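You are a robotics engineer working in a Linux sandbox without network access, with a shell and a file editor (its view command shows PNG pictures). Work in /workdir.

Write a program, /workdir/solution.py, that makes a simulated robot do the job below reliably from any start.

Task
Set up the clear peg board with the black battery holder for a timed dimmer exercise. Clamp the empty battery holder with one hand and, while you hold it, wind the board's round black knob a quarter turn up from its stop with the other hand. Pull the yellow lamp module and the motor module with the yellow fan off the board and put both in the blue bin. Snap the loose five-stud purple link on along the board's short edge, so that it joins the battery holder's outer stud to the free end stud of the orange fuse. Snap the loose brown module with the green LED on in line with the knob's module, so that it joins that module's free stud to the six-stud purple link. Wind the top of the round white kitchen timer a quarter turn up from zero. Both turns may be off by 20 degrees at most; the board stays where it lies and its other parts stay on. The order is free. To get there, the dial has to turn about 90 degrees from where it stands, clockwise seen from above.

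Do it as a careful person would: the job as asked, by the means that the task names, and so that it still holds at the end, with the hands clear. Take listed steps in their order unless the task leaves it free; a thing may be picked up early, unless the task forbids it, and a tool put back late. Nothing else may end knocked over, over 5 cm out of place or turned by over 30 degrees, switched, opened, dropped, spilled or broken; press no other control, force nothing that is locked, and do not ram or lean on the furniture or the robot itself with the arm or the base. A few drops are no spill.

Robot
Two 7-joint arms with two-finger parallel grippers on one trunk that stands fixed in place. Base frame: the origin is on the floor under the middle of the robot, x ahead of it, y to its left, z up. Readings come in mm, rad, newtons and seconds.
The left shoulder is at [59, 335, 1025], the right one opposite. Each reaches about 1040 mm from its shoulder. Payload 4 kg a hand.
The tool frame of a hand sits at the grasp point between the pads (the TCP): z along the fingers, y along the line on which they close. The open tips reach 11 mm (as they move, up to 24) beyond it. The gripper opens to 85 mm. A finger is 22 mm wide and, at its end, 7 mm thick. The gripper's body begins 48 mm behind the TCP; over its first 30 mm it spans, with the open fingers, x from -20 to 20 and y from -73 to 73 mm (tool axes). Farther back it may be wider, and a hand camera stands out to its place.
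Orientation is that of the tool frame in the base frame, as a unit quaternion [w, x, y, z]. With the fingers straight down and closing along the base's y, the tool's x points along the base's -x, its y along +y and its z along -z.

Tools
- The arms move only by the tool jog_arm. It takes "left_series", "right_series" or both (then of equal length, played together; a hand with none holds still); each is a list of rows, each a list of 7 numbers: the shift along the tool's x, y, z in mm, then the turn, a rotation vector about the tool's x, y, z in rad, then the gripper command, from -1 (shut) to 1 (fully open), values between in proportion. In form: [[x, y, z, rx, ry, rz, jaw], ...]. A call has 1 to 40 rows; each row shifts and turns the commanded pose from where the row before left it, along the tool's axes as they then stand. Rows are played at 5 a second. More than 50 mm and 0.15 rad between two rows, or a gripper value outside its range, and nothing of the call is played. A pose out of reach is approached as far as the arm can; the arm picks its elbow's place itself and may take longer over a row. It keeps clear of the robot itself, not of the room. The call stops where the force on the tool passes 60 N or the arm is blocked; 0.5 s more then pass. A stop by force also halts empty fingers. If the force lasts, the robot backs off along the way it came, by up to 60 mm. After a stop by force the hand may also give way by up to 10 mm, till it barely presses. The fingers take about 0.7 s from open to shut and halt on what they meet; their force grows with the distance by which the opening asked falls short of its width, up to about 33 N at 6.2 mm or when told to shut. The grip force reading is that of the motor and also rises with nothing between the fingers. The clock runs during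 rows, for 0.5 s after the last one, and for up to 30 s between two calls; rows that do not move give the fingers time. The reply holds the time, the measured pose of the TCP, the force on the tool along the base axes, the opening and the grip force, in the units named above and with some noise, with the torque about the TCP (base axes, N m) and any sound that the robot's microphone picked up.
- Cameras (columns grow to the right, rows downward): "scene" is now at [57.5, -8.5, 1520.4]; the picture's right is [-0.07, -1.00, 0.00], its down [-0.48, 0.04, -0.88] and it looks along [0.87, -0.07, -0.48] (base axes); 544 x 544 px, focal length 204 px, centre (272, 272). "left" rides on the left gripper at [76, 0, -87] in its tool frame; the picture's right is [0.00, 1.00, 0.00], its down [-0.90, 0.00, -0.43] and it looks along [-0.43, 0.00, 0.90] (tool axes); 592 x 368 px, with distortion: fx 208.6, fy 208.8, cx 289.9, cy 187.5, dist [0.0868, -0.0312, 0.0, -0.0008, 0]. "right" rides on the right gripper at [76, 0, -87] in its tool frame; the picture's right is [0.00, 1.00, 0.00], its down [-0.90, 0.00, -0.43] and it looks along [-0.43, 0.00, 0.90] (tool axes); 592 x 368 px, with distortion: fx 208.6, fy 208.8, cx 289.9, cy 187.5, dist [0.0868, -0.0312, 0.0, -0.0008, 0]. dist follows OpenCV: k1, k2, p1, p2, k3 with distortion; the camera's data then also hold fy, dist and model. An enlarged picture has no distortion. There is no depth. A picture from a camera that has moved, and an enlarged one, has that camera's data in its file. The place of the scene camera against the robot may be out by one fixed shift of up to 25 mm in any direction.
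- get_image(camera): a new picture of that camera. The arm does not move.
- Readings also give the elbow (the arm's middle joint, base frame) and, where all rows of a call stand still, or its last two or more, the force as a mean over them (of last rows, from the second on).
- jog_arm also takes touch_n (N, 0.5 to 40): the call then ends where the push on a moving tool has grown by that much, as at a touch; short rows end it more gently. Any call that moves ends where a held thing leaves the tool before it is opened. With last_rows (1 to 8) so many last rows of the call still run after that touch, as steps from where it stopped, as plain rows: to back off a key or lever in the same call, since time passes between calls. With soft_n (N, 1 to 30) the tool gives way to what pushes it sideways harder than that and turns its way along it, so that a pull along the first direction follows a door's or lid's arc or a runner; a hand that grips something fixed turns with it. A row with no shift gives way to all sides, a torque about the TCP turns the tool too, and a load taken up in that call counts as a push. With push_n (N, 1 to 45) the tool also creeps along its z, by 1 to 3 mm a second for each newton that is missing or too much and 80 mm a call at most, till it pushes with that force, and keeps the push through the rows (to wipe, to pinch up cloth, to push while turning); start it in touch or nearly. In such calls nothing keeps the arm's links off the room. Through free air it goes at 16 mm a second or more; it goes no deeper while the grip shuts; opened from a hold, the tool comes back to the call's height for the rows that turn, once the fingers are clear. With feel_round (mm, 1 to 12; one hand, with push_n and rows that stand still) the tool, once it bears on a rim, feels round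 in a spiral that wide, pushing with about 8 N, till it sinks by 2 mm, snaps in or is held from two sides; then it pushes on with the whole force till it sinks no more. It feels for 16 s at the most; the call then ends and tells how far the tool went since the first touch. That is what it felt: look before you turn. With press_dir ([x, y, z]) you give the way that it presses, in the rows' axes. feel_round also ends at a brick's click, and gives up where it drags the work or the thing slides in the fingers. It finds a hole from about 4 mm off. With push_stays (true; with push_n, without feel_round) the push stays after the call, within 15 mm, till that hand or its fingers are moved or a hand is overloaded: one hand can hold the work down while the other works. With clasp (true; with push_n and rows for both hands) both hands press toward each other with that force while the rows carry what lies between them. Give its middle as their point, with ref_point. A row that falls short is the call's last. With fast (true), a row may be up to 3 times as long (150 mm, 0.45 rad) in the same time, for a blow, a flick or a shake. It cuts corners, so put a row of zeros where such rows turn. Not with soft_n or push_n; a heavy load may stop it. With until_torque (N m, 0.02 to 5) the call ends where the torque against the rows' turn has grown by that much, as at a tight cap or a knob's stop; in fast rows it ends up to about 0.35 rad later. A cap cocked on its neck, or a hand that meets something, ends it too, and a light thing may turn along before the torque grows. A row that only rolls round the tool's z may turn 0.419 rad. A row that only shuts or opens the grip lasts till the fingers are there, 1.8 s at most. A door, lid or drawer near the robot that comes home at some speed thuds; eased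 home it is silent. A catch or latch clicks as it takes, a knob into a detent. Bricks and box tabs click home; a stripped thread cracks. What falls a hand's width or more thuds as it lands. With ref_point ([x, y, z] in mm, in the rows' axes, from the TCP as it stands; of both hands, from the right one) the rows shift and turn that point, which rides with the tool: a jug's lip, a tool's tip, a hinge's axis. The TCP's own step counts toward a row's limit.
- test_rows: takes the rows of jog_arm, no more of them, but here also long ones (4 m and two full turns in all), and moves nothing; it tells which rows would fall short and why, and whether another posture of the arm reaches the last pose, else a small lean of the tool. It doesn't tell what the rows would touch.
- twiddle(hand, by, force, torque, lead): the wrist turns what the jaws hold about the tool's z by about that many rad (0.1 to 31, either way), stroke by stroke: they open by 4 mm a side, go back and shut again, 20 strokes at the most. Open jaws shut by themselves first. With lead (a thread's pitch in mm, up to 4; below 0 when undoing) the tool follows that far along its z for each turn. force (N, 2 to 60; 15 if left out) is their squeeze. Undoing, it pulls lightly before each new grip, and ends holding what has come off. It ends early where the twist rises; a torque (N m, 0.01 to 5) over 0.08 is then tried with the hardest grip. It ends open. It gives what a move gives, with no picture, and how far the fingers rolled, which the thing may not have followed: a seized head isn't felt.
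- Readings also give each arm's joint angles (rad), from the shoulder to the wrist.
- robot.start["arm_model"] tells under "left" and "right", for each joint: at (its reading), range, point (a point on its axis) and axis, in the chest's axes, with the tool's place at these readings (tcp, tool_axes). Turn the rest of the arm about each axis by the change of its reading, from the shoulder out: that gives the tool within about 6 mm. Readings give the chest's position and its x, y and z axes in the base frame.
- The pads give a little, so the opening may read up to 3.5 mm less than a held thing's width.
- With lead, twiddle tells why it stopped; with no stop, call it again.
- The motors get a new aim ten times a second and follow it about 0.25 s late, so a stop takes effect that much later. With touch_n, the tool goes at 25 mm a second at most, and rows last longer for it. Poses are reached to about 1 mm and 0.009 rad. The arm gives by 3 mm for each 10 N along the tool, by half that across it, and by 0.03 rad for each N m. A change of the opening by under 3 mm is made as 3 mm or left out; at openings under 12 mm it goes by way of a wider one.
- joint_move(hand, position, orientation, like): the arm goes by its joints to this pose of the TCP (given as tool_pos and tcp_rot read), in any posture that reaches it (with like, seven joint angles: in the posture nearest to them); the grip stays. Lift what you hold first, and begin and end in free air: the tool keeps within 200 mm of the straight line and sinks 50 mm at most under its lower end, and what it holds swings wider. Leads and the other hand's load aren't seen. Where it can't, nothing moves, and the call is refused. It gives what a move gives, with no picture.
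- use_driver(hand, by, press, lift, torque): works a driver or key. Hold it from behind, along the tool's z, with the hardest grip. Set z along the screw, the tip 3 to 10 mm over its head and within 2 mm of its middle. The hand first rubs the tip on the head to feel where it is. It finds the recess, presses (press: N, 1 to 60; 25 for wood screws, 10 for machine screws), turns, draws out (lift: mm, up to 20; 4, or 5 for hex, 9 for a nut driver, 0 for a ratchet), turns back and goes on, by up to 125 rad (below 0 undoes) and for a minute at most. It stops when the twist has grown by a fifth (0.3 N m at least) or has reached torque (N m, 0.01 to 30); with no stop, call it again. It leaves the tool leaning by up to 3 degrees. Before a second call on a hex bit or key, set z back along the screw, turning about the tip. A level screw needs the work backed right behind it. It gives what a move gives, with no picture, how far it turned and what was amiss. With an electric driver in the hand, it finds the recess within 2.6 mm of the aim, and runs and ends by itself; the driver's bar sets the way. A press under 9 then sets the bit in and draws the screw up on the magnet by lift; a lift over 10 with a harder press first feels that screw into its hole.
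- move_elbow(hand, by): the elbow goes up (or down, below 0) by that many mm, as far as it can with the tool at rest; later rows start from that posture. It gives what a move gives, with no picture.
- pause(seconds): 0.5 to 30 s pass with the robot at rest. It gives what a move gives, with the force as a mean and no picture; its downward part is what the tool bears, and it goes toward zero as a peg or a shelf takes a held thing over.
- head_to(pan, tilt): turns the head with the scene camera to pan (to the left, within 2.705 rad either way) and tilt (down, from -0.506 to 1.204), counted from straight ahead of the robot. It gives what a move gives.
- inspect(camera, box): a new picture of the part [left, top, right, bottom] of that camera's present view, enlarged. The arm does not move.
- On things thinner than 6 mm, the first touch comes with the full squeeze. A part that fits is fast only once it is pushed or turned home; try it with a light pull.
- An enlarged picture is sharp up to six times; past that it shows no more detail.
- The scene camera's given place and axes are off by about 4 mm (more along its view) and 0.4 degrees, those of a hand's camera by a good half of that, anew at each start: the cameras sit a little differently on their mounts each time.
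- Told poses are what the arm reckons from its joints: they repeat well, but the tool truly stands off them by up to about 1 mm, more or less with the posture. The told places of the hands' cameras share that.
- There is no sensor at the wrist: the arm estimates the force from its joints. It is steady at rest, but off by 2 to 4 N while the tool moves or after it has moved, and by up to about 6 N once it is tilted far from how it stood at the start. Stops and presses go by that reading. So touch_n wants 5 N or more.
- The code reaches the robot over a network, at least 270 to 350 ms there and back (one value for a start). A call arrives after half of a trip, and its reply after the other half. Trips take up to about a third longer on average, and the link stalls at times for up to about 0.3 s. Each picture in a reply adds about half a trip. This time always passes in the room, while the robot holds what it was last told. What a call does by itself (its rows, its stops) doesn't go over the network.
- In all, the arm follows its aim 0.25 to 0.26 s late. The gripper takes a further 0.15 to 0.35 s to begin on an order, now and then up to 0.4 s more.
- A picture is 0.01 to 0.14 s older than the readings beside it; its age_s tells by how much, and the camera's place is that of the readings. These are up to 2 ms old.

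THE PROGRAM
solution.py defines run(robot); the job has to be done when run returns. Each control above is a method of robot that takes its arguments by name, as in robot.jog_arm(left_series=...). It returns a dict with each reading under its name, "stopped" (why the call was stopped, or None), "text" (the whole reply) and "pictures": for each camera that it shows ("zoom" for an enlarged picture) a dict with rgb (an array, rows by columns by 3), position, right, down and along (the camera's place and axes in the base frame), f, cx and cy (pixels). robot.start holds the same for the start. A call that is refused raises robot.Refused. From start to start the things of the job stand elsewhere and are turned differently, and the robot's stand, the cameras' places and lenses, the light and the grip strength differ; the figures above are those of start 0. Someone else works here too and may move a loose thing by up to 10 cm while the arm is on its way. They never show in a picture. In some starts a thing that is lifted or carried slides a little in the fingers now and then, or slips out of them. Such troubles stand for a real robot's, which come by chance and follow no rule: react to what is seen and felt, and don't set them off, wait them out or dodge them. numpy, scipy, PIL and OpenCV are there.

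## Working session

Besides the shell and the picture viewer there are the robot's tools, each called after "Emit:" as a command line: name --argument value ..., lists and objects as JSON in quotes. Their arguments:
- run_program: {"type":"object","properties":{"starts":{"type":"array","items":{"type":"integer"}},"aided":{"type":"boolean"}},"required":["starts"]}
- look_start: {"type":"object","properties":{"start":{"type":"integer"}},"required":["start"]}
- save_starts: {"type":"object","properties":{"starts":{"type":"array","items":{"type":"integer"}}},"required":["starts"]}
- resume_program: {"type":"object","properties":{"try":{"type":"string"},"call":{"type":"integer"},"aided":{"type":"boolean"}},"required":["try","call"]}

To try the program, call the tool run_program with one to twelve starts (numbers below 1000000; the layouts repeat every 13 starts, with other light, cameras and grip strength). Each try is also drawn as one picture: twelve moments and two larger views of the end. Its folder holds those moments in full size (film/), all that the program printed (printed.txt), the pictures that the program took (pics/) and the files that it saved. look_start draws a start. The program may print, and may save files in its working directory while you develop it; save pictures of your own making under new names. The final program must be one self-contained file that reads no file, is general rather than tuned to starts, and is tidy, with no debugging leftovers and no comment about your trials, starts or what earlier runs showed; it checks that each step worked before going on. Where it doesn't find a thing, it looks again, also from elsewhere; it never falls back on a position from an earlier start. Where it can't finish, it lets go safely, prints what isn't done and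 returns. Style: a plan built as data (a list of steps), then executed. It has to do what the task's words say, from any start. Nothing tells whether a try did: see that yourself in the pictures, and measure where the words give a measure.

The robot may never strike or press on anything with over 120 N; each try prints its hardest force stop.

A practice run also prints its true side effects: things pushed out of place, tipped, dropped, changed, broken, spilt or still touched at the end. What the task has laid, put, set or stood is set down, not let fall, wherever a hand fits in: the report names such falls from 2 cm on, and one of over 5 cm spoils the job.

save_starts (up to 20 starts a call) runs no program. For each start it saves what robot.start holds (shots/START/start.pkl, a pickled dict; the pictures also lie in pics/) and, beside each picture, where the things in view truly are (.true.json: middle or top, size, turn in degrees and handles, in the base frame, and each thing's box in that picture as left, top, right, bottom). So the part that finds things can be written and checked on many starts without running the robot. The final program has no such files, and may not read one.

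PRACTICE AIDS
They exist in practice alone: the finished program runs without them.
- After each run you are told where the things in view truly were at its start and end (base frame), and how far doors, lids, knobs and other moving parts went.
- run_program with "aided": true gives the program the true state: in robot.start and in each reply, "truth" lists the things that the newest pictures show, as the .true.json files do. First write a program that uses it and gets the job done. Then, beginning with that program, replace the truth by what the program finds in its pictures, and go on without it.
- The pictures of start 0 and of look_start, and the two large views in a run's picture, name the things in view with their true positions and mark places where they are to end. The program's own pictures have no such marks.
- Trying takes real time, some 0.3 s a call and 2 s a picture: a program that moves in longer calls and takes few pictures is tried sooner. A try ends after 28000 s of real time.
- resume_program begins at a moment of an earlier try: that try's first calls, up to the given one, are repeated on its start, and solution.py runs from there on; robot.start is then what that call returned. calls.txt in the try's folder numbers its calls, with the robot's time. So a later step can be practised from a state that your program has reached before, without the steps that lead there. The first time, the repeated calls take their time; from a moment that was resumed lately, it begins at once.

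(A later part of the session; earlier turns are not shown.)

```bash
cd /workdir/dev && wc -l *.py && cat mk.sh && cat a_head.py
```

```text
   236 a_head.py
   235 b_arm.py
   105 base.py
    57 binopt.py
   321 c_vision.py
   320 d_bench.py
    49 dbg_collect.py
    26 ds.py
   555 e_job.py
    26 kin0.py
     4 layouts.py
    12 mont.py
   244 old_motion.py
    19 p0_models.py
   244 p1_motion.py
   224 p2_vision.py
    29 rect.py
     7 vt.py
    31 x_clamp.py
     2 y_a.py
    30 y_drop.py
    31 y_drop2.py
    15 y_elbow.py
    74 y_exp.py
     1 y_knob.py
    20 y_slip.py
    71 z_debug.py
  2988 total
#!/bin/sh
cd /workdir/dev; cat a_head.py b_arm.py c_vision.py d_bench.py e_job.py "$@" > ../solution.py; python3 -m pyflakes ../solution.py 2>/dev/null; python3 -c "import ast;ast.parse(open('../solution.py').read())"; wc -l ../solution.py
"""Sets up the peg board for a timed dimmer exercise.

The job is the list PLAN at the end of this file. The head camera finds the things, a hand
camera measures each again just before it is touched, and every step checks its own result.
Lengths are in mm and angles in degrees unless a comment says otherwise.
"""
import itertools
import math
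from collections import Counter, namedtuple
from contextlib import contextmanager
from functools import partial

import cv2
import numpy as np
from scipy.optimize import differential_evolution, least_squares
from scipy.spatial.distance import cdist
from scipy.spatial.transform import Rotation


class Trouble(Exception):
    """A step cannot go on as it was begun."""


# ---------------------------------------------------------------- geometry

UP = np.array([0.0, 0.0, 1.0])
DOWNWARD = np.diag([1.0, -1.0, -1.0])


def wrap(angle):
    return (angle + 180.0) % 360.0 - 180.0


def turn(axis, angle):
    return Rotation.from_euler(axis, angle, degrees=True).as_matrix()


def bearing(vector):
    return math.degrees(math.atan2(vector[1], vector[0]))


def attitude(heading, pitch=0.0):
    """Tool axes: camera side toward `heading`, fingers leaning that way by `pitch`."""
    return turn("z", heading) @ DOWNWARD @ turn("y", pitch)


def lean_and_heading(axes):
    """Split tool axes into a lean (a rotation vector) and the heading under it."""
    normal = np.cross(-UP, axes[:, 2])
    size = np.linalg.norm(normal)
    lean = normal * math.atan2(size, -axes[2, 2]) / max(size, 1e-9)
    return lean, bearing((Rotation.from_rotvec(-lean).as_matrix() @ axes)[:, 0])


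class Pose(namedtuple("Pose", "at axes")):
    """A frame: its origin, and its axes as columns."""

    def point(self, local):
        return self.at + np.asarray(local, float) @ self.axes.T

    def local(self, point):
        return (np.asarray(point, float) - self.at) @ self.axes

    def times(self, other):
        return Pose(self.point(other.at), self.axes @ other.axes)

    def inverse(self):
        return Pose(self.local(np.zeros(3)), self.axes.T)

    def raised(self, height):
        return Pose(self.at + UP * height, self.axes)

    def turned(self, angle):
        return Pose(self.at, turn("z", angle) @ self.axes)

    def backed(self, distance):
        return Pose(self.at - self.axes[:, 2] * distance, self.axes)


class Place(namedtuple("Place", "x y z yaw")):
    """Where a thing stands: the middle of its underside and its turn."""

    @property
    def pose(self):
        return Pose(np.array(self[:3], float), turn("z", self.yaw))

    def point(self, local):
        return self.pose.point(local)

    def local(self, point):
        return self.pose.local(point)

    def child(self, x, y, z, yaw=0.0):
        return Place(*self.point([x, y, z]), wrap(self.yaw + yaw))

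    def distance(self, other):
        return math.hypot(self.x - other.x, self.y - other.y)


def between(start, end, step, swing=None):
    """Poses after `start` up to `end`, turning about the vertical by `swing`."""
    lean0, heading0 = lean_and_heading(start.axes)
    lean1, heading1 = lean_and_heading(end.axes)
    if swing is None:
        swing = wrap(heading1 - heading0)
    angle = math.radians(abs(swing)) + np.linalg.norm(lean1 - lean0)
    count = max(1, math.ceil(max(np.linalg.norm(end.at - start.at) / step, angle / 0.13)))
    return [Pose(start.at + t * (end.at - start.at),
                 Rotation.from_rotvec(lean0 + t * (lean1 - lean0)).as_matrix() @ attitude(heading0 + t * swing))
            for t in np.arange(1, count + 1) / count]


def block(x0, x1, y0, y1, z0, z1, step=math.inf):
    """Points along the edges of a box; its corners alone if no step is given."""
    lines = [np.linspace(low, high, max(2, math.ceil((high - low) / step) + 1))
             for low, high in ((x0, x1), (y0, y1), (z0, z1))]
    points = np.array(list(itertools.product(*lines)))
    return points[((points == [x0, y0, z0]) | (points == [x1, y1, z1])).sum(axis=1) >= 2]


def rings(circles, count):
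    """Points on circles about the z axis, each given as radius and height."""
    angles = np.arange(count) * 2 * math.pi / count
    return np.array([(radius * math.cos(a), radius * math.sin(a), z) for radius, z in circles for a in angles])


def gap(points, obstacles):
    """The least distance from the points to any of the boxes, each given with its place."""
    least = math.inf
    for place, box in obstacles:
        local = place.local(points)
        outside = np.maximum(np.maximum(box.min(axis=0) - local, local - box.max(axis=0)), 0.0)
        least = min(least, np.linalg.norm(outside, axis=-1).min())
    return least


def least_of(cost, searches, crowd, rounds):
    """The best result of several searches for the least cost, each within its own bounds."""
    return min((differential_evolution(cost, bounds, popsize=crowd, maxiter=rounds, tol=0.002, mutation=(0.4, 0.8),
                                       recombination=0.9, seed=seed, polish=False, vectorized=True, updating="deferred")
                for seed, bounds in enumerate(searches)), key=lambda result: result.fun)


# ---------------------------------------------------------------- the things of the job

# A pattern is a thing seen from above: patches of (colour, weight, x0, x1, y0, y1) at one height.
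# It must score `least`; with `partly` one of its colours may be hidden.
Pattern = namedtuple("Pattern", "height turns partly least patches")
# A face is a set of points on a part, or several sets for what can spin, that shows from one side or from all.
Face = namedtuple("Face", "colour weight normal points")
Thing = namedtuple("Thing", "name pattern shape")
Part = namedtuple("Part", "name pattern shape faces width studs seat")


def flanks(colour, weight, x0, x1, y0, y1):
    """A patch and its opposite across the thing's middle."""
    return [(colour, weight, x0, x1, y0, y1), (colour, weight, -x1, -x0, -y1, -y0)]


def grid(xs, ys, zs):
    return np.array(list(itertools.product(xs, ys, zs)), float)


def module_faces(colour, weight):
    """The pale plate of a module with its coloured top."""
    along = range(-30, 31, 10)
    return [Face(colour, weight, UP, grid((-6.5, 6.5), (-33, -27, -20, -14, 14, 20, 27, 33), [PLATE])),
            Face("white", 0.3, UP, grid([0], (-30, -26, 26, 30), [9])),
            Face("white", 0.5, -UP, grid((-8, 0, 8), (-34, -20, -7, 7, 20, 34), [2.5])),
            Face("white", -0.3, -UP, grid((-15, 15), along, [2.5])),
            *[Face("white", 0.4, [side, 0, 0], grid([11 * side], along, [5])) for side in (1, -1)]]


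WORK_AREA = Place(680.0, 0.0, 900.0, 0.0)     # where the search begins; the height is measured
WORK_HALF = (390.0, 660.0)
PLATE, STUD_TOP, STUD_RADIUS = 7.0, 10.0, 4.3   # of every snap part, from its underside
UPPER_LEVEL = 12.2                              # underside of a part that is snapped onto others

BOARD = Thing("peg board", Pattern(14.0, 360, True, 0.3, [
    ("purple", 0.7, 0, 84, 22, 34), ("purple", 0.2, -48, -28, 22, 34), ("purple", 0.6, -72, -12, -90, -78),
    ("purple", 0.6, 40, 100, -90, -78), ("orange", 0.7, -134, -80, -93, -75), ("black", 0.4, -134, -62, 20, 78)]),
    [block(-140, 140, -98, 98, 0, 5), block(-137, -59, 17, 81, 0, 26), block(-49, 105, 21, 35, 0, 15),
     block(-137, -59, -95, -73, 0, 15), block(-77, -7, -91, -77, 0, 22), block(35, 105, -91, -77, 0, 22),
     *[block(x - 11, x + 11, -95, -17, 0, 15) for x in (-14, 42, 98)],
     *[block(x - 8, x + 8, -65, -47, 0, top) for x, top in ((-14, 22), (42, 31), (98, 24))]])
BOARD_STUDS = np.array([(x, 28, 12.0) for x in (-126, -70, -42, 14, 42, 70)] + [(-126, -84, 12.0), (42, -28, 12.0)]
                       + [(x, -84, 19.4) for x in (-70, -42, -14, 42, 70, 98)])
BOARD_LINKS = [block(-54, 110, 17, 39, 5, 15), block(-82, -2, -95, -73, 12, 22), block(30, 110, -95, -73, 12, 22)]
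PROBE_STUDS = [(42.0, 28.0, 15.0), (-42.0, -84.0, 22.2), (70.0, -84.0, 22.2)]
HOLDER, HOLDER_WIDTH = (-98.0, 49.0, 19.0), 59.0
KNOB = (42.0, -56.0, 31.0)                      # the middle of its top
PRESS_SPOTS = [(-98.0, 28.0, 12.0), KNOB, (70.0, -84.0, 22.2), (42.0, -84.0, 22.2),
               (14.0, 28.0, 15.0), (-14.0, -28.0, 15.0), (98.0, -28.0, 15.0)]

MODULE, MODULE_STUDS = block(-11, 11, -39, 39, 0, PLATE, 26), grid([0], (-28, 28), [PLATE])
YELLOW_SPOT = Pattern(20.0, 1, True, 0.12, [
    ("yellow", 1.0, -15, 15, -15, 15), *flanks("yellow", -2, -60, 60, 50, 70), *flanks("yellow", -2, 50, 70, -60, 60)])
BLADES = np.array([np.vstack([grid((8, 15, 22, 28), (-3, 3), [38]) @ turn("z", spin + blade) for blade in (0, 120, 240)])
                   for spin in range(0, 120, 15)])
LAMP = Part("lamp module", YELLOW_SPOT, [MODULE, block(-7, 7, -7, 7, 0, 33)], [
    *module_faces("yellow", 1.4), Face("yellow", -0.4, UP, grid((-13, 13), range(-30, 31, 10), [PLATE])),
    Face("wood", -0.3, None, grid((-2, 2), (-2, 2), (13, 20, 27)))], 22.6, MODULE_STUDS, (-14, 0))
FAN = Part("fan module", YELLOW_SPOT, [MODULE, rings([(30, 33), (30, 42)], 8), block(-10, 10, -10, 10, 0, 38)], [
    *module_faces("black", 0.4), Face("yellow", 1.0, None, BLADES), Face("yellow", -0.6, None, rings([(40, 38)], 16)),
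    Face("wood", -0.3, None, grid((-4, 4), (-4, 4), (13, 20, 26)))], 22.6, MODULE_STUDS, (98, 0))
LINK = Part("five-stud link", Pattern(PLATE, 180, True, 0.3, [
    ("purple", 1.0, -5, 5, -62, 62), *flanks("purple", -0.4, -5, 5, 66, 84), *flanks("purple", -0.4, 12, 20, -62, 62)]),
    [block(-6.5, 6.5, -63, 63, 0, PLATE, 21)], [
        Face("purple", 1.0, None, grid((-4.5, 4.5), (-49, -35, -21, -7, 7, 21, 35, 49), [PLATE])),
        Face("purple", -0.4, None, grid((-11, 11), range(-56, 57, 14), [PLATE])),
        Face("white", 0.4, None, grid((-2, 2), range(-56, 57, 28), [8]))],
    13.3, grid([0], range(-56, 57, 28), [PLATE]), (-126, -28))
LED = Part("LED module", Pattern(PLATE, 180, False, 0.3, [
    ("brown", 1.4, -9, 9, -36, 36), *flanks("brown", -0.5, 14, 22, -36, 36), ("green", 40, -9, 9, -24, 24)]),
    [MODULE], [*module_faces("brown", 1.2), Face("brown", -0.4, UP, grid((-11, 11), range(-30, 31, 10), [PLATE])),
               Face("green", 0.3, UP, grid([0], (-15, 15), [9])[:, None])], 22.6, MODULE_STUDS, (42, 0))

BIN_SHAPE = [block(-74, -68, -117, 115, 0, 125), block(68, 74, -117, 115, 0, 125),
             block(-74, 74, 103, 115, 0, 125), block(-74, 74, -117, 115, 0, 65)]
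BIN_FLOOR, BIN_RIM = 4.0, 125.0
BLUE_BIN, RED_BIN = (Thing(colour + " bin", Pattern(60.0, 1, False, 0.4, [
    (colour, 1.0, -80, 80, -60, 60), ("wood", 0.6, -150, 0, 150, 200), ("wood", 0.6, -150, 0, -200, -150)]),
    BIN_SHAPE) for colour in ("blue", "red"))

DIAL_RADIUS, DIAL_GRIP = 31.0, 43.5
DIAL_SHAPE = [rings([(DIAL_RADIUS, 35.5), (DIAL_RADIUS, 52), (29.5, 57), (26, 60), (22, 61)], 48)]
TIMER = Thing("kitchen timer", Pattern(58.0, 1, False, 0.4, [
    ("white", 1.0, -20, 20, -20, 20), *flanks("white", -0.4, -20, 20, 38, 50), ("white", -0.4, 36, 48, -20, 20),
    *flanks("wood", 0.5, -40, 40, 38, 50)]), [block(-29, 29, -29, 29, 0, 61)])


def room_in_bin(local):
    """The least distance to the bin's walls for sets of points in its frame; below 0 in a wall."""
    x, y, z = np.moveaxis(local, -1, 0)
    inside = np.minimum(np.minimum(67 - abs(x), 103 - y), np.maximum(y + 108, z - 65))
    return np.maximum(np.maximum(z - BIN_RIM, -118 - y), inside).min(axis=-1)
```

```bash
cd /workdir/dev && cat b_arm.py
```

```text
# ---------------------------------------------------------------- arms

UPPER_ARM, FOREARM, HAND = 420.7, 314.3, 309.5
STRETCH = 728.0                                   # farthest use of shoulder to wrist
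ELBOW_LIMIT, WRIST_LIMIT, ROLL_LIMIT = 2.45, 1.99, 2.9   # rad, with a reserve
ELBOW_OUT = 0.2                                   # rad, the elbow's usual lean
HOME_JOINTS = [-0.53, -0.09, 0.0, 1.52, 0.0, 1.71, 0.52]
GUARD, TOUCH = 8.0, 5.0                           # N: an obstacle, a touch that is meant

# A held part, its pose in the tool frame, its width between the fingers, and the hand's pose when it took it.
Load = namedtuple("Load", "part hold width taken")


def fingertip(opening):
    """How far the fingers reach beyond the grasp point."""
    return float(np.interp(opening, [0, 35, 62, 85], [24.0, 23.3, 19.0, 11.0]))


def hand_points(opening):
    """Points on the outside of a hand, in its tool frame."""
    inner, tip = opening / 2, fingertip(opening)
    knuckle = np.linspace([17, inner + 33, -22], [17, 67 + 0.1 * opening, -74], 6)
    finger = np.vstack([block(-11, 11, inner, inner + 9, tip - 8, tip, 12),
                        block(-11, 11, inner, inner + 13, -18, tip - 14, 14), knuckle, knuckle * [-1, 1, 1]])
    return np.vstack([finger, finger * [1, -1, 1], block(-20, 20, -42, 42, -105, -48, 21),
                      block(-55, -40, -16, 16, -121, -85, 16), block(66, 98, -13, 13, -117, -86, 32),
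                      block(38, 76, -45, 45, -165, -143, 45), rings([(38, z) for z in range(-105, -250, -14)], 12)])


def squared(hold):
    """A part's pose in the tool frame once the pads have centred it and lined it up."""
    across = hold.axes[:, np.argmax(np.abs(hold.axes[1]))]
    axes = Rotation.align_vectors([[0.0, np.sign(across[1]), 0.0]], [across])[0].as_matrix() @ hold.axes
    pinched = np.array([0.0, hold.local([0.0, 0.0, fingertip(0)])[1], STUD_TOP / 2])
    return Pose(hold.point(pinched) * [1, 0, 1] - axes @ pinched, axes)


class Arm:
    """One arm: its reach, its commanded pose and its moves."""

    def __init__(self, robot, name, sounds, slips):
        self.robot, self.name, self.sounds, self.slips = robot, name, sounds, slips
        self.side = 1 if name == "left" else -1
        self.shoulder = np.array(robot.start["chest position"]) + [60.0, 330.0 * self.side, 0.0]
        self.home = Pose(self.shoulder + [240.0, 140.0 * self.side, 155.0], attitude(0.0))
        self.reading = robot.start
        self.pose = self.measured
        self.opening = 85.0
        self.level = WORK_AREA.z                  # the bench's height as this arm reckons it
        self.load = None

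    @property
    def measured(self):
        w, x, y, z = self.reading[self.name + "_tcp_rot"]
        return Pose(np.array(self.reading[self.name + "_tool_pos"], float), Rotation.from_quat([x, y, z, w]).as_matrix())

    @property
    def width(self):
        return self.reading[self.name + "_width"]

    def body(self):
        """Points on the hand and on what it holds, in the tool frame."""
        if not self.load:
            return hand_points(self.opening)
        return np.vstack([hand_points(self.load.width), self.load.hold.point(np.vstack(self.load.part.shape))])

    def outward(self, point):
        return bearing(np.asarray(point)[:3] - self.shoulder)

    def leaned(self, axes, point, angle):
        """The axes leaned so that the fingers point away from the shoulder."""
        heading = self.outward(point)
        return turn("z", heading) @ turn("y", -angle) @ turn("z", -heading) @ axes

    def elbow_and_wrist(self, pose):
        wrist = pose.backed(HAND).at
        span = np.linalg.norm(wrist - self.shoulder)
        if not 250.0 < span <= STRETCH:
            return None
        along = (wrist - self.shoulder) / span
        foot = (UPPER_ARM ** 2 - FOREARM ** 2 + span ** 2) / (2 * span)
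        up = UP - along * along[2]
        up /= np.linalg.norm(up)
        out = math.cos(ELBOW_OUT) * up + math.sin(ELBOW_OUT) * self.side * np.cross(up, along)
        return self.shoulder + foot * along + math.sqrt(UPPER_ARM ** 2 - foot ** 2) * out, wrist

    def bends(self, pose):
        """The angles (rad) of elbow, wrist and roll for a pose; None beyond the stretch."""
        joints = self.elbow_and_wrist(pose)
        if joints is None:
            return None
        elbow, wrist = joints
        upper, fore = (elbow - self.shoulder) / UPPER_ARM, (wrist - elbow) / FOREARM
        x, y, z = fore @ pose.axes
        return math.acos(min(upper @ fore, 1.0)), math.acos(np.clip(z, -1.0, 1.0)), -math.atan2(y, x)

    def reaches(self, *poses):
        """Whether the arm can go through these poses with no joint at its end."""
        bends = [self.bends(pose) for pose in poses]
        if None in bends:
            return False
        bends = np.unwrap(bends, axis=0)
        return bool(np.all(np.abs(bends) <= [ELBOW_LIMIT, WRIST_LIMIT, ROLL_LIMIT]))

    def spheres(self, pose):
        """The arm from its elbow on as centres and radii."""
        elbow, wrist = self.elbow_and_wrist(pose) or [pose.backed(HAND).at] * 2
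        limb = np.vstack([np.linspace(elbow, wrist, 10), np.linspace(wrist, pose.backed(240).at, 3)])
        hand = pose.point(self.body())
        return np.vstack([limb, hand]), np.repeat([52.0, 0.0], [len(limb), len(hand)])

    def gap_to(self, other, other_pose, poses):
        """The least distance to the other arm along some poses of this one."""
        other_points, other_radii = other.spheres(other_pose)
        return min((cdist(points, other_points) - radii[:, None] - other_radii).min()
                   for points, radii in map(self.spheres, poses))

    def drawn_in(self, pose):
        """The pose, moved level toward the shoulder as far as the reach demands."""
        toward = -turn("z", self.outward(pose.at))[:, 0]
        for distance in np.arange(0.0, 400.0, 4.0):
            trial = Pose(pose.at + toward * distance, pose.axes)
            bends = self.bends(trial)
            if bends is not None and bends[1] < WRIST_LIMIT:
                return trial
        return pose

    def route(self, goal, height):
        """Poses to the goal by way of `height`, turning the way that the wrist allows."""
        out, over = (self.drawn_in(pose.raised(max(0.0, height - pose.at[2]))) for pose in (self.pose, goal))
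        swing = wrap(lean_and_heading(goal.axes)[1] - lean_and_heading(self.pose.axes)[1])
        routes = []
        for way in (swing, swing - math.copysign(360.0, swing)):
            poses = between(self.pose, out, 30.0) + between(out, over, 35.0, way) + between(over, goal, 30.0)
            poses = [self.drawn_in(pose) for pose in poses[:-1]] + [goal]
            rolls = np.unwrap([bends[2] for bends in map(self.bends, [self.pose] + poses) if bends])
            routes.append((abs(rolls[-1]) + 0.001 * abs(way), poses))
        return min(routes, key=lambda route: route[0])[1]

    def rows(self, poses):
        jaw = float(np.clip(self.opening / 42.5 - 1.0, -1.0, 1.0))
        rows = []
        for last, pose in zip([self.pose] + poses, poses):
            shift = last.local(pose.at)
            spin = Rotation.from_matrix(last.axes.T @ pose.axes).as_rotvec()
            count = max(1, math.ceil(max(np.linalg.norm(shift) / 48.0, np.linalg.norm(spin) / 0.145)))
            for part in range(count):
                back = Rotation.from_rotvec(-spin * part / count)
                rows.append([*map(float, back.apply(shift / count)), *map(float, spin / count), jaw])
        return rows

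    def jog(self, rows, **options):
        self.reading = self.robot.jog_arm(**{self.name + "_series": rows}, **options)
        for line in self.reading["text"].splitlines():
            if line.startswith("heard"):
                self.sounds.update({sound: line.count(sound) for sound in ("pop", "snap")})
        return self.reading["stopped"]

    def follow(self, poses, **options):
        """Go through the poses. True if a touch that was asked for ended the move."""
        while poses:
            batch = poses[:30]
            stopped = self.jog(self.rows(batch), **options)
            short = "out of reach" in self.reading["text"]
            self.pose = self.measured if stopped or short else batch[-1]
            if self.load and self.width < 2.5:
                part, self.load = self.load.part, None
                self.slips[part.name] = Place(*self.pose.at, 0.0)
                raise Trouble("the %s slipped out of the fingers" % part.name)
            if stopped and "as much as was asked" in stopped:
                return True
            if stopped and "left the tool" in stopped:
                nearest = np.argmin([np.linalg.norm(pose.at - self.pose.at) for pose in batch])
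                poses = poses[min(nearest + 1, len(poses) - 1):]
            elif stopped:
                raise Trouble("the %s arm stopped: %s" % (self.name, stopped))
            elif np.linalg.norm(self.pose.at - batch[-1].at) > 4:
                raise Trouble("the %s arm fell short" % self.name)
            else:
                poses = poses[30:]
        return False

    def untwist(self):
        """At home, undo the twist that long reaches leave in the upper arm: it swings the elbow inward."""
        if abs(self.reading[self.name + "_joint angles"][2]) > 0.35 and not self.load:
            self.reading = self.robot.joint_move(
                hand=self.name, position=self.home.at.tolist(), orientation=[0.0, 1.0, 0.0, 0.0], like=HOME_JOINTS)
            self.pose = self.measured

    def line(self, pose, step=20.0, **options):
        return self.follow(between(self.pose, pose, step), **options)

    def grip(self, *openings):
        """Take the fingers to each opening in turn: a halt just short of a thing spares it the jolt."""
        for self.opening in openings:
            self.follow([self.pose] * 2)

    def push(self, force, rows=None, **options):
        """Push along the fingers, standing still unless rows are given."""
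        stopped = self.jog(rows or self.rows([self.pose] * 7), push_n=force, **options)
        self.pose = self.measured
        if stopped:
            raise Trouble("the %s arm stopped: %s" % (self.name, stopped))

    def feel(self, pose, force):
        """Go to a pose. True if something is in the way; a light touch has to repeat, for the reading jumps."""
        back, last = self.pose.at - pose.at, np.full(3, math.inf)
        for _ in range(4):
            if not self.line(pose, 5.0, touch_n=force) or np.linalg.norm(self.pose.at - pose.at) < 3:
                return False
            if force > TOUCH or np.linalg.norm(self.pose.at - last) < 3:
                break
            last = self.pose.at
            self.line(Pose(last + 5 * back / np.linalg.norm(back), self.pose.axes))
        return True

    @contextmanager
    def visit(self, pose, opening, touch=False):
        """Go in to a pose, feeling for obstacles, and always come out again the same way.

        With `touch` the move may end early on something; the block is told whether it did.
        """
        outside = self.pose
        try:
            touched = self.feel(pose, TOUCH if touch else GUARD)
            if touched and not touch:
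                raise Trouble("the %s hand met something on its way in" % self.name)
            yield touched
        finally:
            if not self.load and self.opening != opening:
                self.grip(opening)
            self.line(outside, 12.0)
            self.pose = self.measured
```

```bash
cd /workdir/dev && cat c_vision.py
```

```text
# ---------------------------------------------------------------- pictures

def ramp(values, low, high):
    return np.clip((values - low) / (high - low), 0.0, 1.0)


def colours(rgb):
    """How well each pixel fits each colour, from 0 to 1."""
    log = np.log(rgb + 8.0)
    red, blue = log[..., 0] - log[..., 1], log[..., 2] - log[..., 1]
    bright = rgb.max(axis=-1)
    lit = ramp(bright, 25, 42)
    neutral = ramp(np.hypot(red - 0.02, blue + 0.03), 0.19, 0.09)
    return {
        "purple": ramp(red, 0.12, 0.22) * ramp(blue, -0.10, 0.03) * ramp(red - blue, 0.6, 0.4) * lit,
        "orange": ramp(red, 0.30, 0.42) * ramp(blue, -0.18, -0.30) * ramp(bright, 70, 100),
        "brown": ramp(red, 0.18, 0.25) * ramp(abs(blue + 0.46), 0.26, 0.14) * ramp(bright, 140, 115) * lit,
        "yellow": ramp(blue, -0.55, -0.8) * ramp(red, 0.45, 0.35),
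        "green": ramp(red, -0.05, -0.2) * ramp(blue, -0.05, -0.15) * lit,
        "blue": ramp(blue - red, 0.05, 0.25),
        "red": ramp(red, 0.45, 0.65) * ramp(blue, -0.35, -0.25),
        "black": ramp(bright, 75, 50) * neutral,
        "white": ramp(bright, 70, 95) * neutral,
        "wood": ramp(np.hypot(red - 0.15, blue + 0.26), 0.18, 0.12) * lit,
    }


def white_balance(rgb):
    """Gains for a camera's red, green and blue that give the bench in its picture the usual tint of wood."""
    wood = rgb[colours(rgb.astype(np.float32))["wood"] > 0.9] + 8.0
    if len(wood) < 2000:
        return np.ones(3)
    return np.exp(np.clip([0.15, 0.0, -0.24] - np.median(np.log(wood / wood[:, [1]]), axis=0), -0.07, 0.07))


class View:
    """An undistorted picture; `mount` corrects the told place and axes of its camera."""

    def __init__(self, picture, mount):
        self.picture, self.mount = picture, mount
        self.rgb = picture["rgb"]
        told = np.column_stack([picture[name] for name in ("right", "down", "along")])
        self.position = picture["position"] + told @ mount[:3]
        self.axes = told @ Rotation.from_rotvec(mount[3:], degrees=True).as_matrix()

    def pixels(self, points):
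        seen = (np.asarray(points, float) - self.position) @ self.axes
        centre = [self.picture["cx"] - 0.5, self.picture["cy"] - 0.5]
        return self.picture["f"] * seen[..., :2] / np.maximum(seen[..., 2:], 1.0) + centre

    def meet(self, pixels, height):
        """Where the rays through the pixels meet a level."""
        flat = (np.asarray(pixels, float) + 0.5 - [self.picture["cx"], self.picture["cy"]]) / self.picture["f"]
        rays = flat @ self.axes[:, :2].T + self.axes[:, 2]
        return self.position + rays * ((height - self.position[2]) / rays[..., 2])[..., None]

    def sample(self, points):
        """The colours at a sheet of points, and how far inside the picture each lies."""
        at = self.pixels(points).astype(np.float32)
        inside = np.minimum(at, np.array(self.rgb.shape[1::-1], np.float32) - 1 - at).min(axis=-1)
        rgb = cv2.remap(self.rgb, at, None, cv2.INTER_LINEAR, borderMode=cv2.BORDER_REPLICATE)
        return rgb.astype(np.float32), inside

    def outline(self, place, shape, scale=1.0):
        """The pixels that a shape of convex pieces covers."""
        mask = np.zeros([int(size * scale) for size in self.rgb.shape[:2]], np.uint8)
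        for piece in shape:
            corners = (self.pixels(place.point(piece)) + 0.5) * scale - 0.5
            hull = cv2.convexHull(np.rint(np.clip(corners, -5e3, 5e3) * 16).astype(np.int32))
            cv2.fillConvexPoly(mask, hull, 1, shift=4)
        return mask

    def without(self, things):
        """The view with some things, each a place and a shape, painted over in a blue that no part has."""
        rgb = self.rgb.copy()
        for place, shape in things:
            rgb[self.outline(place, shape) > 0] = 0, 0, 255
        return View(dict(self.picture, rgb=rgb), self.mount)


def sheet(place, half_x, half_y, height, step):
    """A level grid of points about a place; columns run along its x, rows along its y."""
    x, y = np.meshgrid(*(step * np.arange(-(half // step), half // step + 1) for half in (half_x, half_y)))
    return place.point(np.stack([x, y, np.full_like(x, height, dtype=float)], axis=-1))


def mosaic(views, points):
    """The colours at a sheet of points, each from the view that has it best."""
    rgb = np.zeros(points.shape, np.float32)
    best = np.zeros(points.shape[:2], np.float32)
    for view in views:
        sampled, inside = view.sample(points)
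        better = inside > best
        rgb[better], best[better] = sampled[better], inside[better]
    return rgb, best > 0


def match(views, pattern, around, half, step, yaws):
    """The place near `around` that best fits a colour pattern, and its score up to 1."""
    points = sheet(around._replace(yaw=0.0), *half, pattern.height, step)
    rgb, seen = mosaic(views, points)
    maps = {name: (fit * seen).astype(np.float32) for name, fit in colours(rgb).items()}
    outlines = [np.array([[x0, y0], [x1, y0], [x1, y1], [x0, y1]]) / step for _, _, x0, x1, y0, y1 in pattern.patches]
    radius = int(max(np.linalg.norm(outline, axis=1).max() for outline in outlines)) + 2
    best = -np.inf, None
    for yaw in yaws:
        kernels = {}
        for (colour, weight, *_), outline in zip(pattern.patches, outlines):
            patch = np.zeros((2 * radius + 1,) * 2, np.float32)
            corners = outline @ turn("z", yaw)[:2, :2].T + radius
            cv2.fillConvexPoly(patch, np.rint(corners * 16).astype(np.int32), 1.0, shift=4)
            kernels[colour] = kernels.get(colour, 0) + patch * (weight / patch.sum())
        fits = [cv2.filter2D(maps[colour], -1, kernel, borderType=cv2.BORDER_CONSTANT)
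                for colour, kernel in kernels.items()]
        scores = np.mean(fits, axis=0) if pattern.partly else np.sqrt(np.prod(np.clip(fits, 0.0, 1.0), axis=0))
        index = np.unravel_index(np.argmax(scores), scores.shape)
        if scores[index] > best[0]:
            best = float(scores[index]), Place(*points[index][:2], around.z, wrap(yaw))
    return best


def find(views, pattern, around, half):
    """Match a pattern in every turn, then more finely about the best place."""
    score, place = match(views, pattern, around, half, 3.0, np.arange(0.0, pattern.turns, 6.0))
    if score < pattern.least / 2:
        return score, place
    size = max(abs(edge) for patch in pattern.patches for edge in patch[2:]) * 1.3 + 15
    return match(views, pattern, place, (size, size), 1.5, place.yaw + np.arange(-4.5, 5.0, 1.5))


def stud_pixel(view, point, within):
    """The pixel of the bright round stud near a point, or None."""
    step, radius = 0.4, 14
    points = sheet(Place(*point, 0.0), *[within + radius * step + 1.0] * 2, 0.0, step)
    rgb, inside = view.sample(points)
    if inside[tuple(np.array(inside.shape) // 2)] < 8:
        return None
    pale = cv2.GaussianBlur(np.log(rgb.min(axis=-1) + 20.0), (0, 0), 1.0)
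    down, right = np.gradient(pale / step)
    size = np.hypot(right, down) + 0.06
    y, x = np.mgrid[-radius:radius + 1, -radius:radius + 1].astype(np.float32) * step
    distance = np.hypot(x, y) + 1e-6
    ring = np.exp(-0.5 * ((distance - STUD_RADIUS) / 0.4) ** 2)
    ring /= -ring.sum() * distance
    scores = (cv2.matchTemplate(right / size, ring * x, cv2.TM_CCORR)
              + cv2.matchTemplate(down / size, ring * y, cv2.TM_CCORR))
    row, column = np.unravel_index(np.argmax(scores), scores.shape)
    if scores[row, column] < 0.35 or not (0 < row < len(scores) - 1 and 0 < column < len(scores) - 1):
        return None
    peak = scores[row - 1:row + 2, column - 1:column + 2]
    fine = [0.5 * (a - c) / (a - 2 * b + c) * step for a, b, c in (peak[1], peak[:, 1])]
    return view.pixels(points[row + radius, column + radius] + [*fine, 0.0])


def sight_studs(view, place, studs, within):
    """Those of the studs that show in the view, and their pixels."""
    found = [(stud, stud_pixel(view, place.point(stud), within)) for stud in studs]
    found = [pair for pair in found if pair[1] is not None]
    return (np.reshape([stud for stud, _ in found], (-1, 3)), np.reshape([pixel for _, pixel in found], (-1, 2)))


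def stud_errors(view, place, studs, pixels):
    points = place.point(studs)
    return (view.meet(pixels, points[:, 2]) - points)[:, :2]


def fit_studs(view, starts, studs, least, height_doubt=0.1):
    """The place, refined from one of the starts, on which most studs agree; None if fewer than `least` do."""
    def refine(start):
        place = start
        for within in (5.0, 4.0, 2.5):
            seen = sight_studs(view, place, studs, within)
            if len(seen[0]) < least:
                return 0, None
            place = Place(*least_squares(
                lambda values: np.append(stud_errors(view, Place(*values), *seen), (values[2] - start.z) / height_doubt),
                place, loss="soft_l1", f_scale=0.5).x)
        return np.count_nonzero(np.linalg.norm(stud_errors(view, place, *seen), axis=1) < 1.6), place

    count, place = max(map(refine, starts), key=lambda fit: fit[0])
    return place if count >= least else None


def fit_board(view, place, studs, least, height_doubt=0.1):
    """Like fit_studs; the board's colours leave its place along its length in some doubt."""
    return fit_studs(view, [place.child(shift, 0, 0) for shift in (0, -7, 7)], studs, least, height_doubt)


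def adjust(sightings, board, doubt):
    """The camera's mount correction and the board's place that best explain the sighted studs.

    `doubt` tells how far the six parts of the mount and the four of the place may be out.
    """
    doubt = np.array(doubt, float)

    def split(values):
        return values[:6] * doubt[:6], Place(*(np.array(board) + values[6:] * doubt[6:]))

    def errors(values):
        mount, place = split(values)
        misses = np.concatenate([stud_errors(View(picture, mount), place, studs, pixels).ravel()
                                 for picture, studs, pixels in sightings]) / 0.6
        return np.concatenate([np.arcsinh(misses), values])

    return split(least_squares(errors, np.zeros(10)).x)


def fit_outline(views, colour, shape, starts, first_step):
    """The place at which a shape best covers its colour, and how well its rim fits, up to 1."""
    def evidence(view):
        rgb = cv2.GaussianBlur(view.rgb.astype(np.float32), (0, 0), 0.8)
        fits = colours(rgb)
        return fits[colour] - (1 - fits[colour]) * ramp(rgb.max(axis=-1), 45, 70)

    def climb(place, steps, scale):
        images = [cv2.resize(image, [int(size * scale) for size in image.shape[::-1]], interpolation=cv2.INTER_AREA)
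                  for image in evidences]

        def cover(trial):
            return sum(float(image[view.outline(trial, shape, scale) > 0].sum()) for view, image in zip(views, images))

        best = cover(place), place
        for step in steps:
            for _ in range(12):
                trial = max((cover(moved), moved) for moved in (Place(*(best[1] + step * move)) for move in moves))
                if trial[0] <= best[0]:
                    break
                best = trial
        return best

    evidences = [evidence(view) for view in views]
    moves = np.array([[1, 0, 0, 0], [0, 1, 0, 0], [0, 0, 0, 0.5]])[:2 if len(shape) == 1 else 3]
    moves = np.vstack([moves, -moves])
    _, place = max(climb(start, [first_step, first_step / 2, first_step / 4], 0.35) for start in starts)
    _, place = climb(place, [4.0, 2.0, 1.0, 0.5], 1.0)
    within, without = [], []
    for view, image in zip(views, evidences):
        mask, ring = view.outline(place, shape), np.ones((13, 13), np.uint8)
        within += [image[(mask > 0) & (cv2.erode(mask, ring) == 0)]]
        without += [image[(mask == 0) & (cv2.dilate(mask, ring) > 0)]]
    within, without = np.concatenate(within), np.concatenate(without)
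    return (within.mean() - without.mean()) / 2 if min(len(within), len(without)) > 200 else 0.0, place


def fit_pose(views, part, rough, any_way_up):
    """How well a part's faces fit the views, and its pose near a rough place, tilted as it may be."""
    def blurred(view):
        blur = 1.2 * view.picture["f"] / np.linalg.norm(view.position - rough.pose.at)
        return {name: cv2.GaussianBlur(fit, (0, 0), blur) for name, fit in colours(view.rgb.astype(np.float32)).items()}

    def poses(values):
        axes = Rotation.from_euler("ZXY", values[3:].T, degrees=True).as_matrix()
        return rough.pose.at + values[:3].T - axes @ [0.0, 0.0, 0.6 * height], axes

    def misfit(values):
        at, axes = poses(values)
        score = 0.02 * np.minimum((axes[:, 2] @ part.shape[0].T).min(axis=1) + at[:, 2] - rough.z + 1, 0.0)
        for colour, weight, normal, points in part.faces:
            world = np.einsum("kij,snj->ksni", axes, points.reshape(-1, *points.shape[-2:])) + at[:, None, None]
            fits = []
            for view, fit in zip(views, maps):
                pixels = view.pixels(world).astype(np.float32).reshape(len(at), -1, 2)
                fit = cv2.remap(fit[colour], pixels, None, cv2.INTER_LINEAR).reshape(world.shape[:3]).mean(axis=2)
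                if normal is not None:
                    rays = view.position - at
                    facing = np.sum(axes @ normal * rays, axis=1) / np.linalg.norm(rays, axis=1)
                    fit = (fit - 0.25 * (weight > 0)) * ramp(facing, 0.0, 0.4)[:, None]
                fits.append(fit)
            score += weight * np.mean(fits, axis=0).max(axis=1)
        return -score

    maps, height = [blurred(view) for view in views], np.vstack(part.shape)[:, 2].max()
    rolls = [(-25, 25)] * 3 + ([(20, 75), (70, 130), (70, 130), (130, 200)] if any_way_up else [(-50, 50)])
    best = least_of(misfit, [[(-45, 45), (-45, 45), (0, 60), (-185, 185), (-40, 40), roll] for roll in rolls], 25, 150)
    at, axes = poses(best.x[:, None])
    return -best.fun, Pose(at[0], axes[0])


def knob_top(view, point):
    """The middle of the knob's top near a point and the bearing of its white line, or None."""
    step, radius = 0.15, 47
    points = sheet(Place(*point, 0.0), 12.5, 12.5, 0.0, step)
    grey = view.sample(points)[0].mean(axis=-1)
    grey -= 0.6 * cv2.morphologyEx(grey, cv2.MORPH_OPEN, cv2.getStructuringElement(cv2.MORPH_ELLIPSE, (19, 19)))
    middles = points[radius:-radius, radius:-radius]
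    aside = np.linalg.norm(middles - point, axis=-1)
    y, x = np.mgrid[-radius:radius + 1, -radius:radius + 1].astype(np.float32) * step
    disc = (np.hypot(x, y) < radius * step).astype(np.float32)
    total, squares = (cv2.matchTemplate(image, disc, cv2.TM_CCORR) for image in (grey, grey ** 2))
    spread = np.sqrt(np.maximum(squares - total ** 2 / disc.sum(), 0.0) + disc.sum())
    fits = []
    for angle in range(-180, 180, 2):
        cos, sin = math.cos(math.radians(angle)), math.sin(math.radians(angle))
        line = ramp(abs(x * cos + y * sin - 3.5), 3.3, 3.0) * ramp(abs(y * cos - x * sin), 0.8, 0.5)
        line = disc * (line - line.sum() / disc.sum())
        scores = cv2.matchTemplate(grey, line / np.linalg.norm(line), cv2.TM_CCORR) / spread - 0.02 * aside
        _, likeness, _, (column, row) = cv2.minMaxLoc(scores)
        fits.append((likeness, angle, row, column))
    likeness, angle, row, column = max(fits)
    return (middles[row, column], angle) if likeness > 0.7 else None


def dial_scale(view, timer):
    """The marks on the side of the dial that faces the camera, unrolled in half degrees."""
    angles = np.radians(bearing(view.position - timer.pose.at) + np.arange(-60.0, 60.0, 0.5))
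    around, height = np.meshgrid(angles, np.arange(36.5, 50.0, 0.5))
    rgb, _ = view.sample(timer.pose.at + np.stack([DIAL_RADIUS * np.cos(around), DIAL_RADIUS * np.sin(around), height], -1))
    grey = np.log(rgb.mean(axis=-1) + 4.0)
    return cv2.GaussianBlur(grey, (0, 0), 1.0) - cv2.GaussianBlur(grey, (61, 1), 14.0)


def dial_shift(before, after, most):
    """How far the marks have moved clockwise between two unrolled scales, or None."""
    scores = []
    for shift in range(-8, int(2 * most)):
        old, new = before[2:-2, max(shift, 0):][:, :before.shape[1] - abs(shift)], after[:, max(-shift, 0):]
        scores.append((cv2.matchTemplate(new[:, :old.shape[1]], old, cv2.TM_CCOEFF_NORMED).max(), shift / 2))
    likeness, angle = max(scores)
    return angle if likeness > 0.45 else None
```

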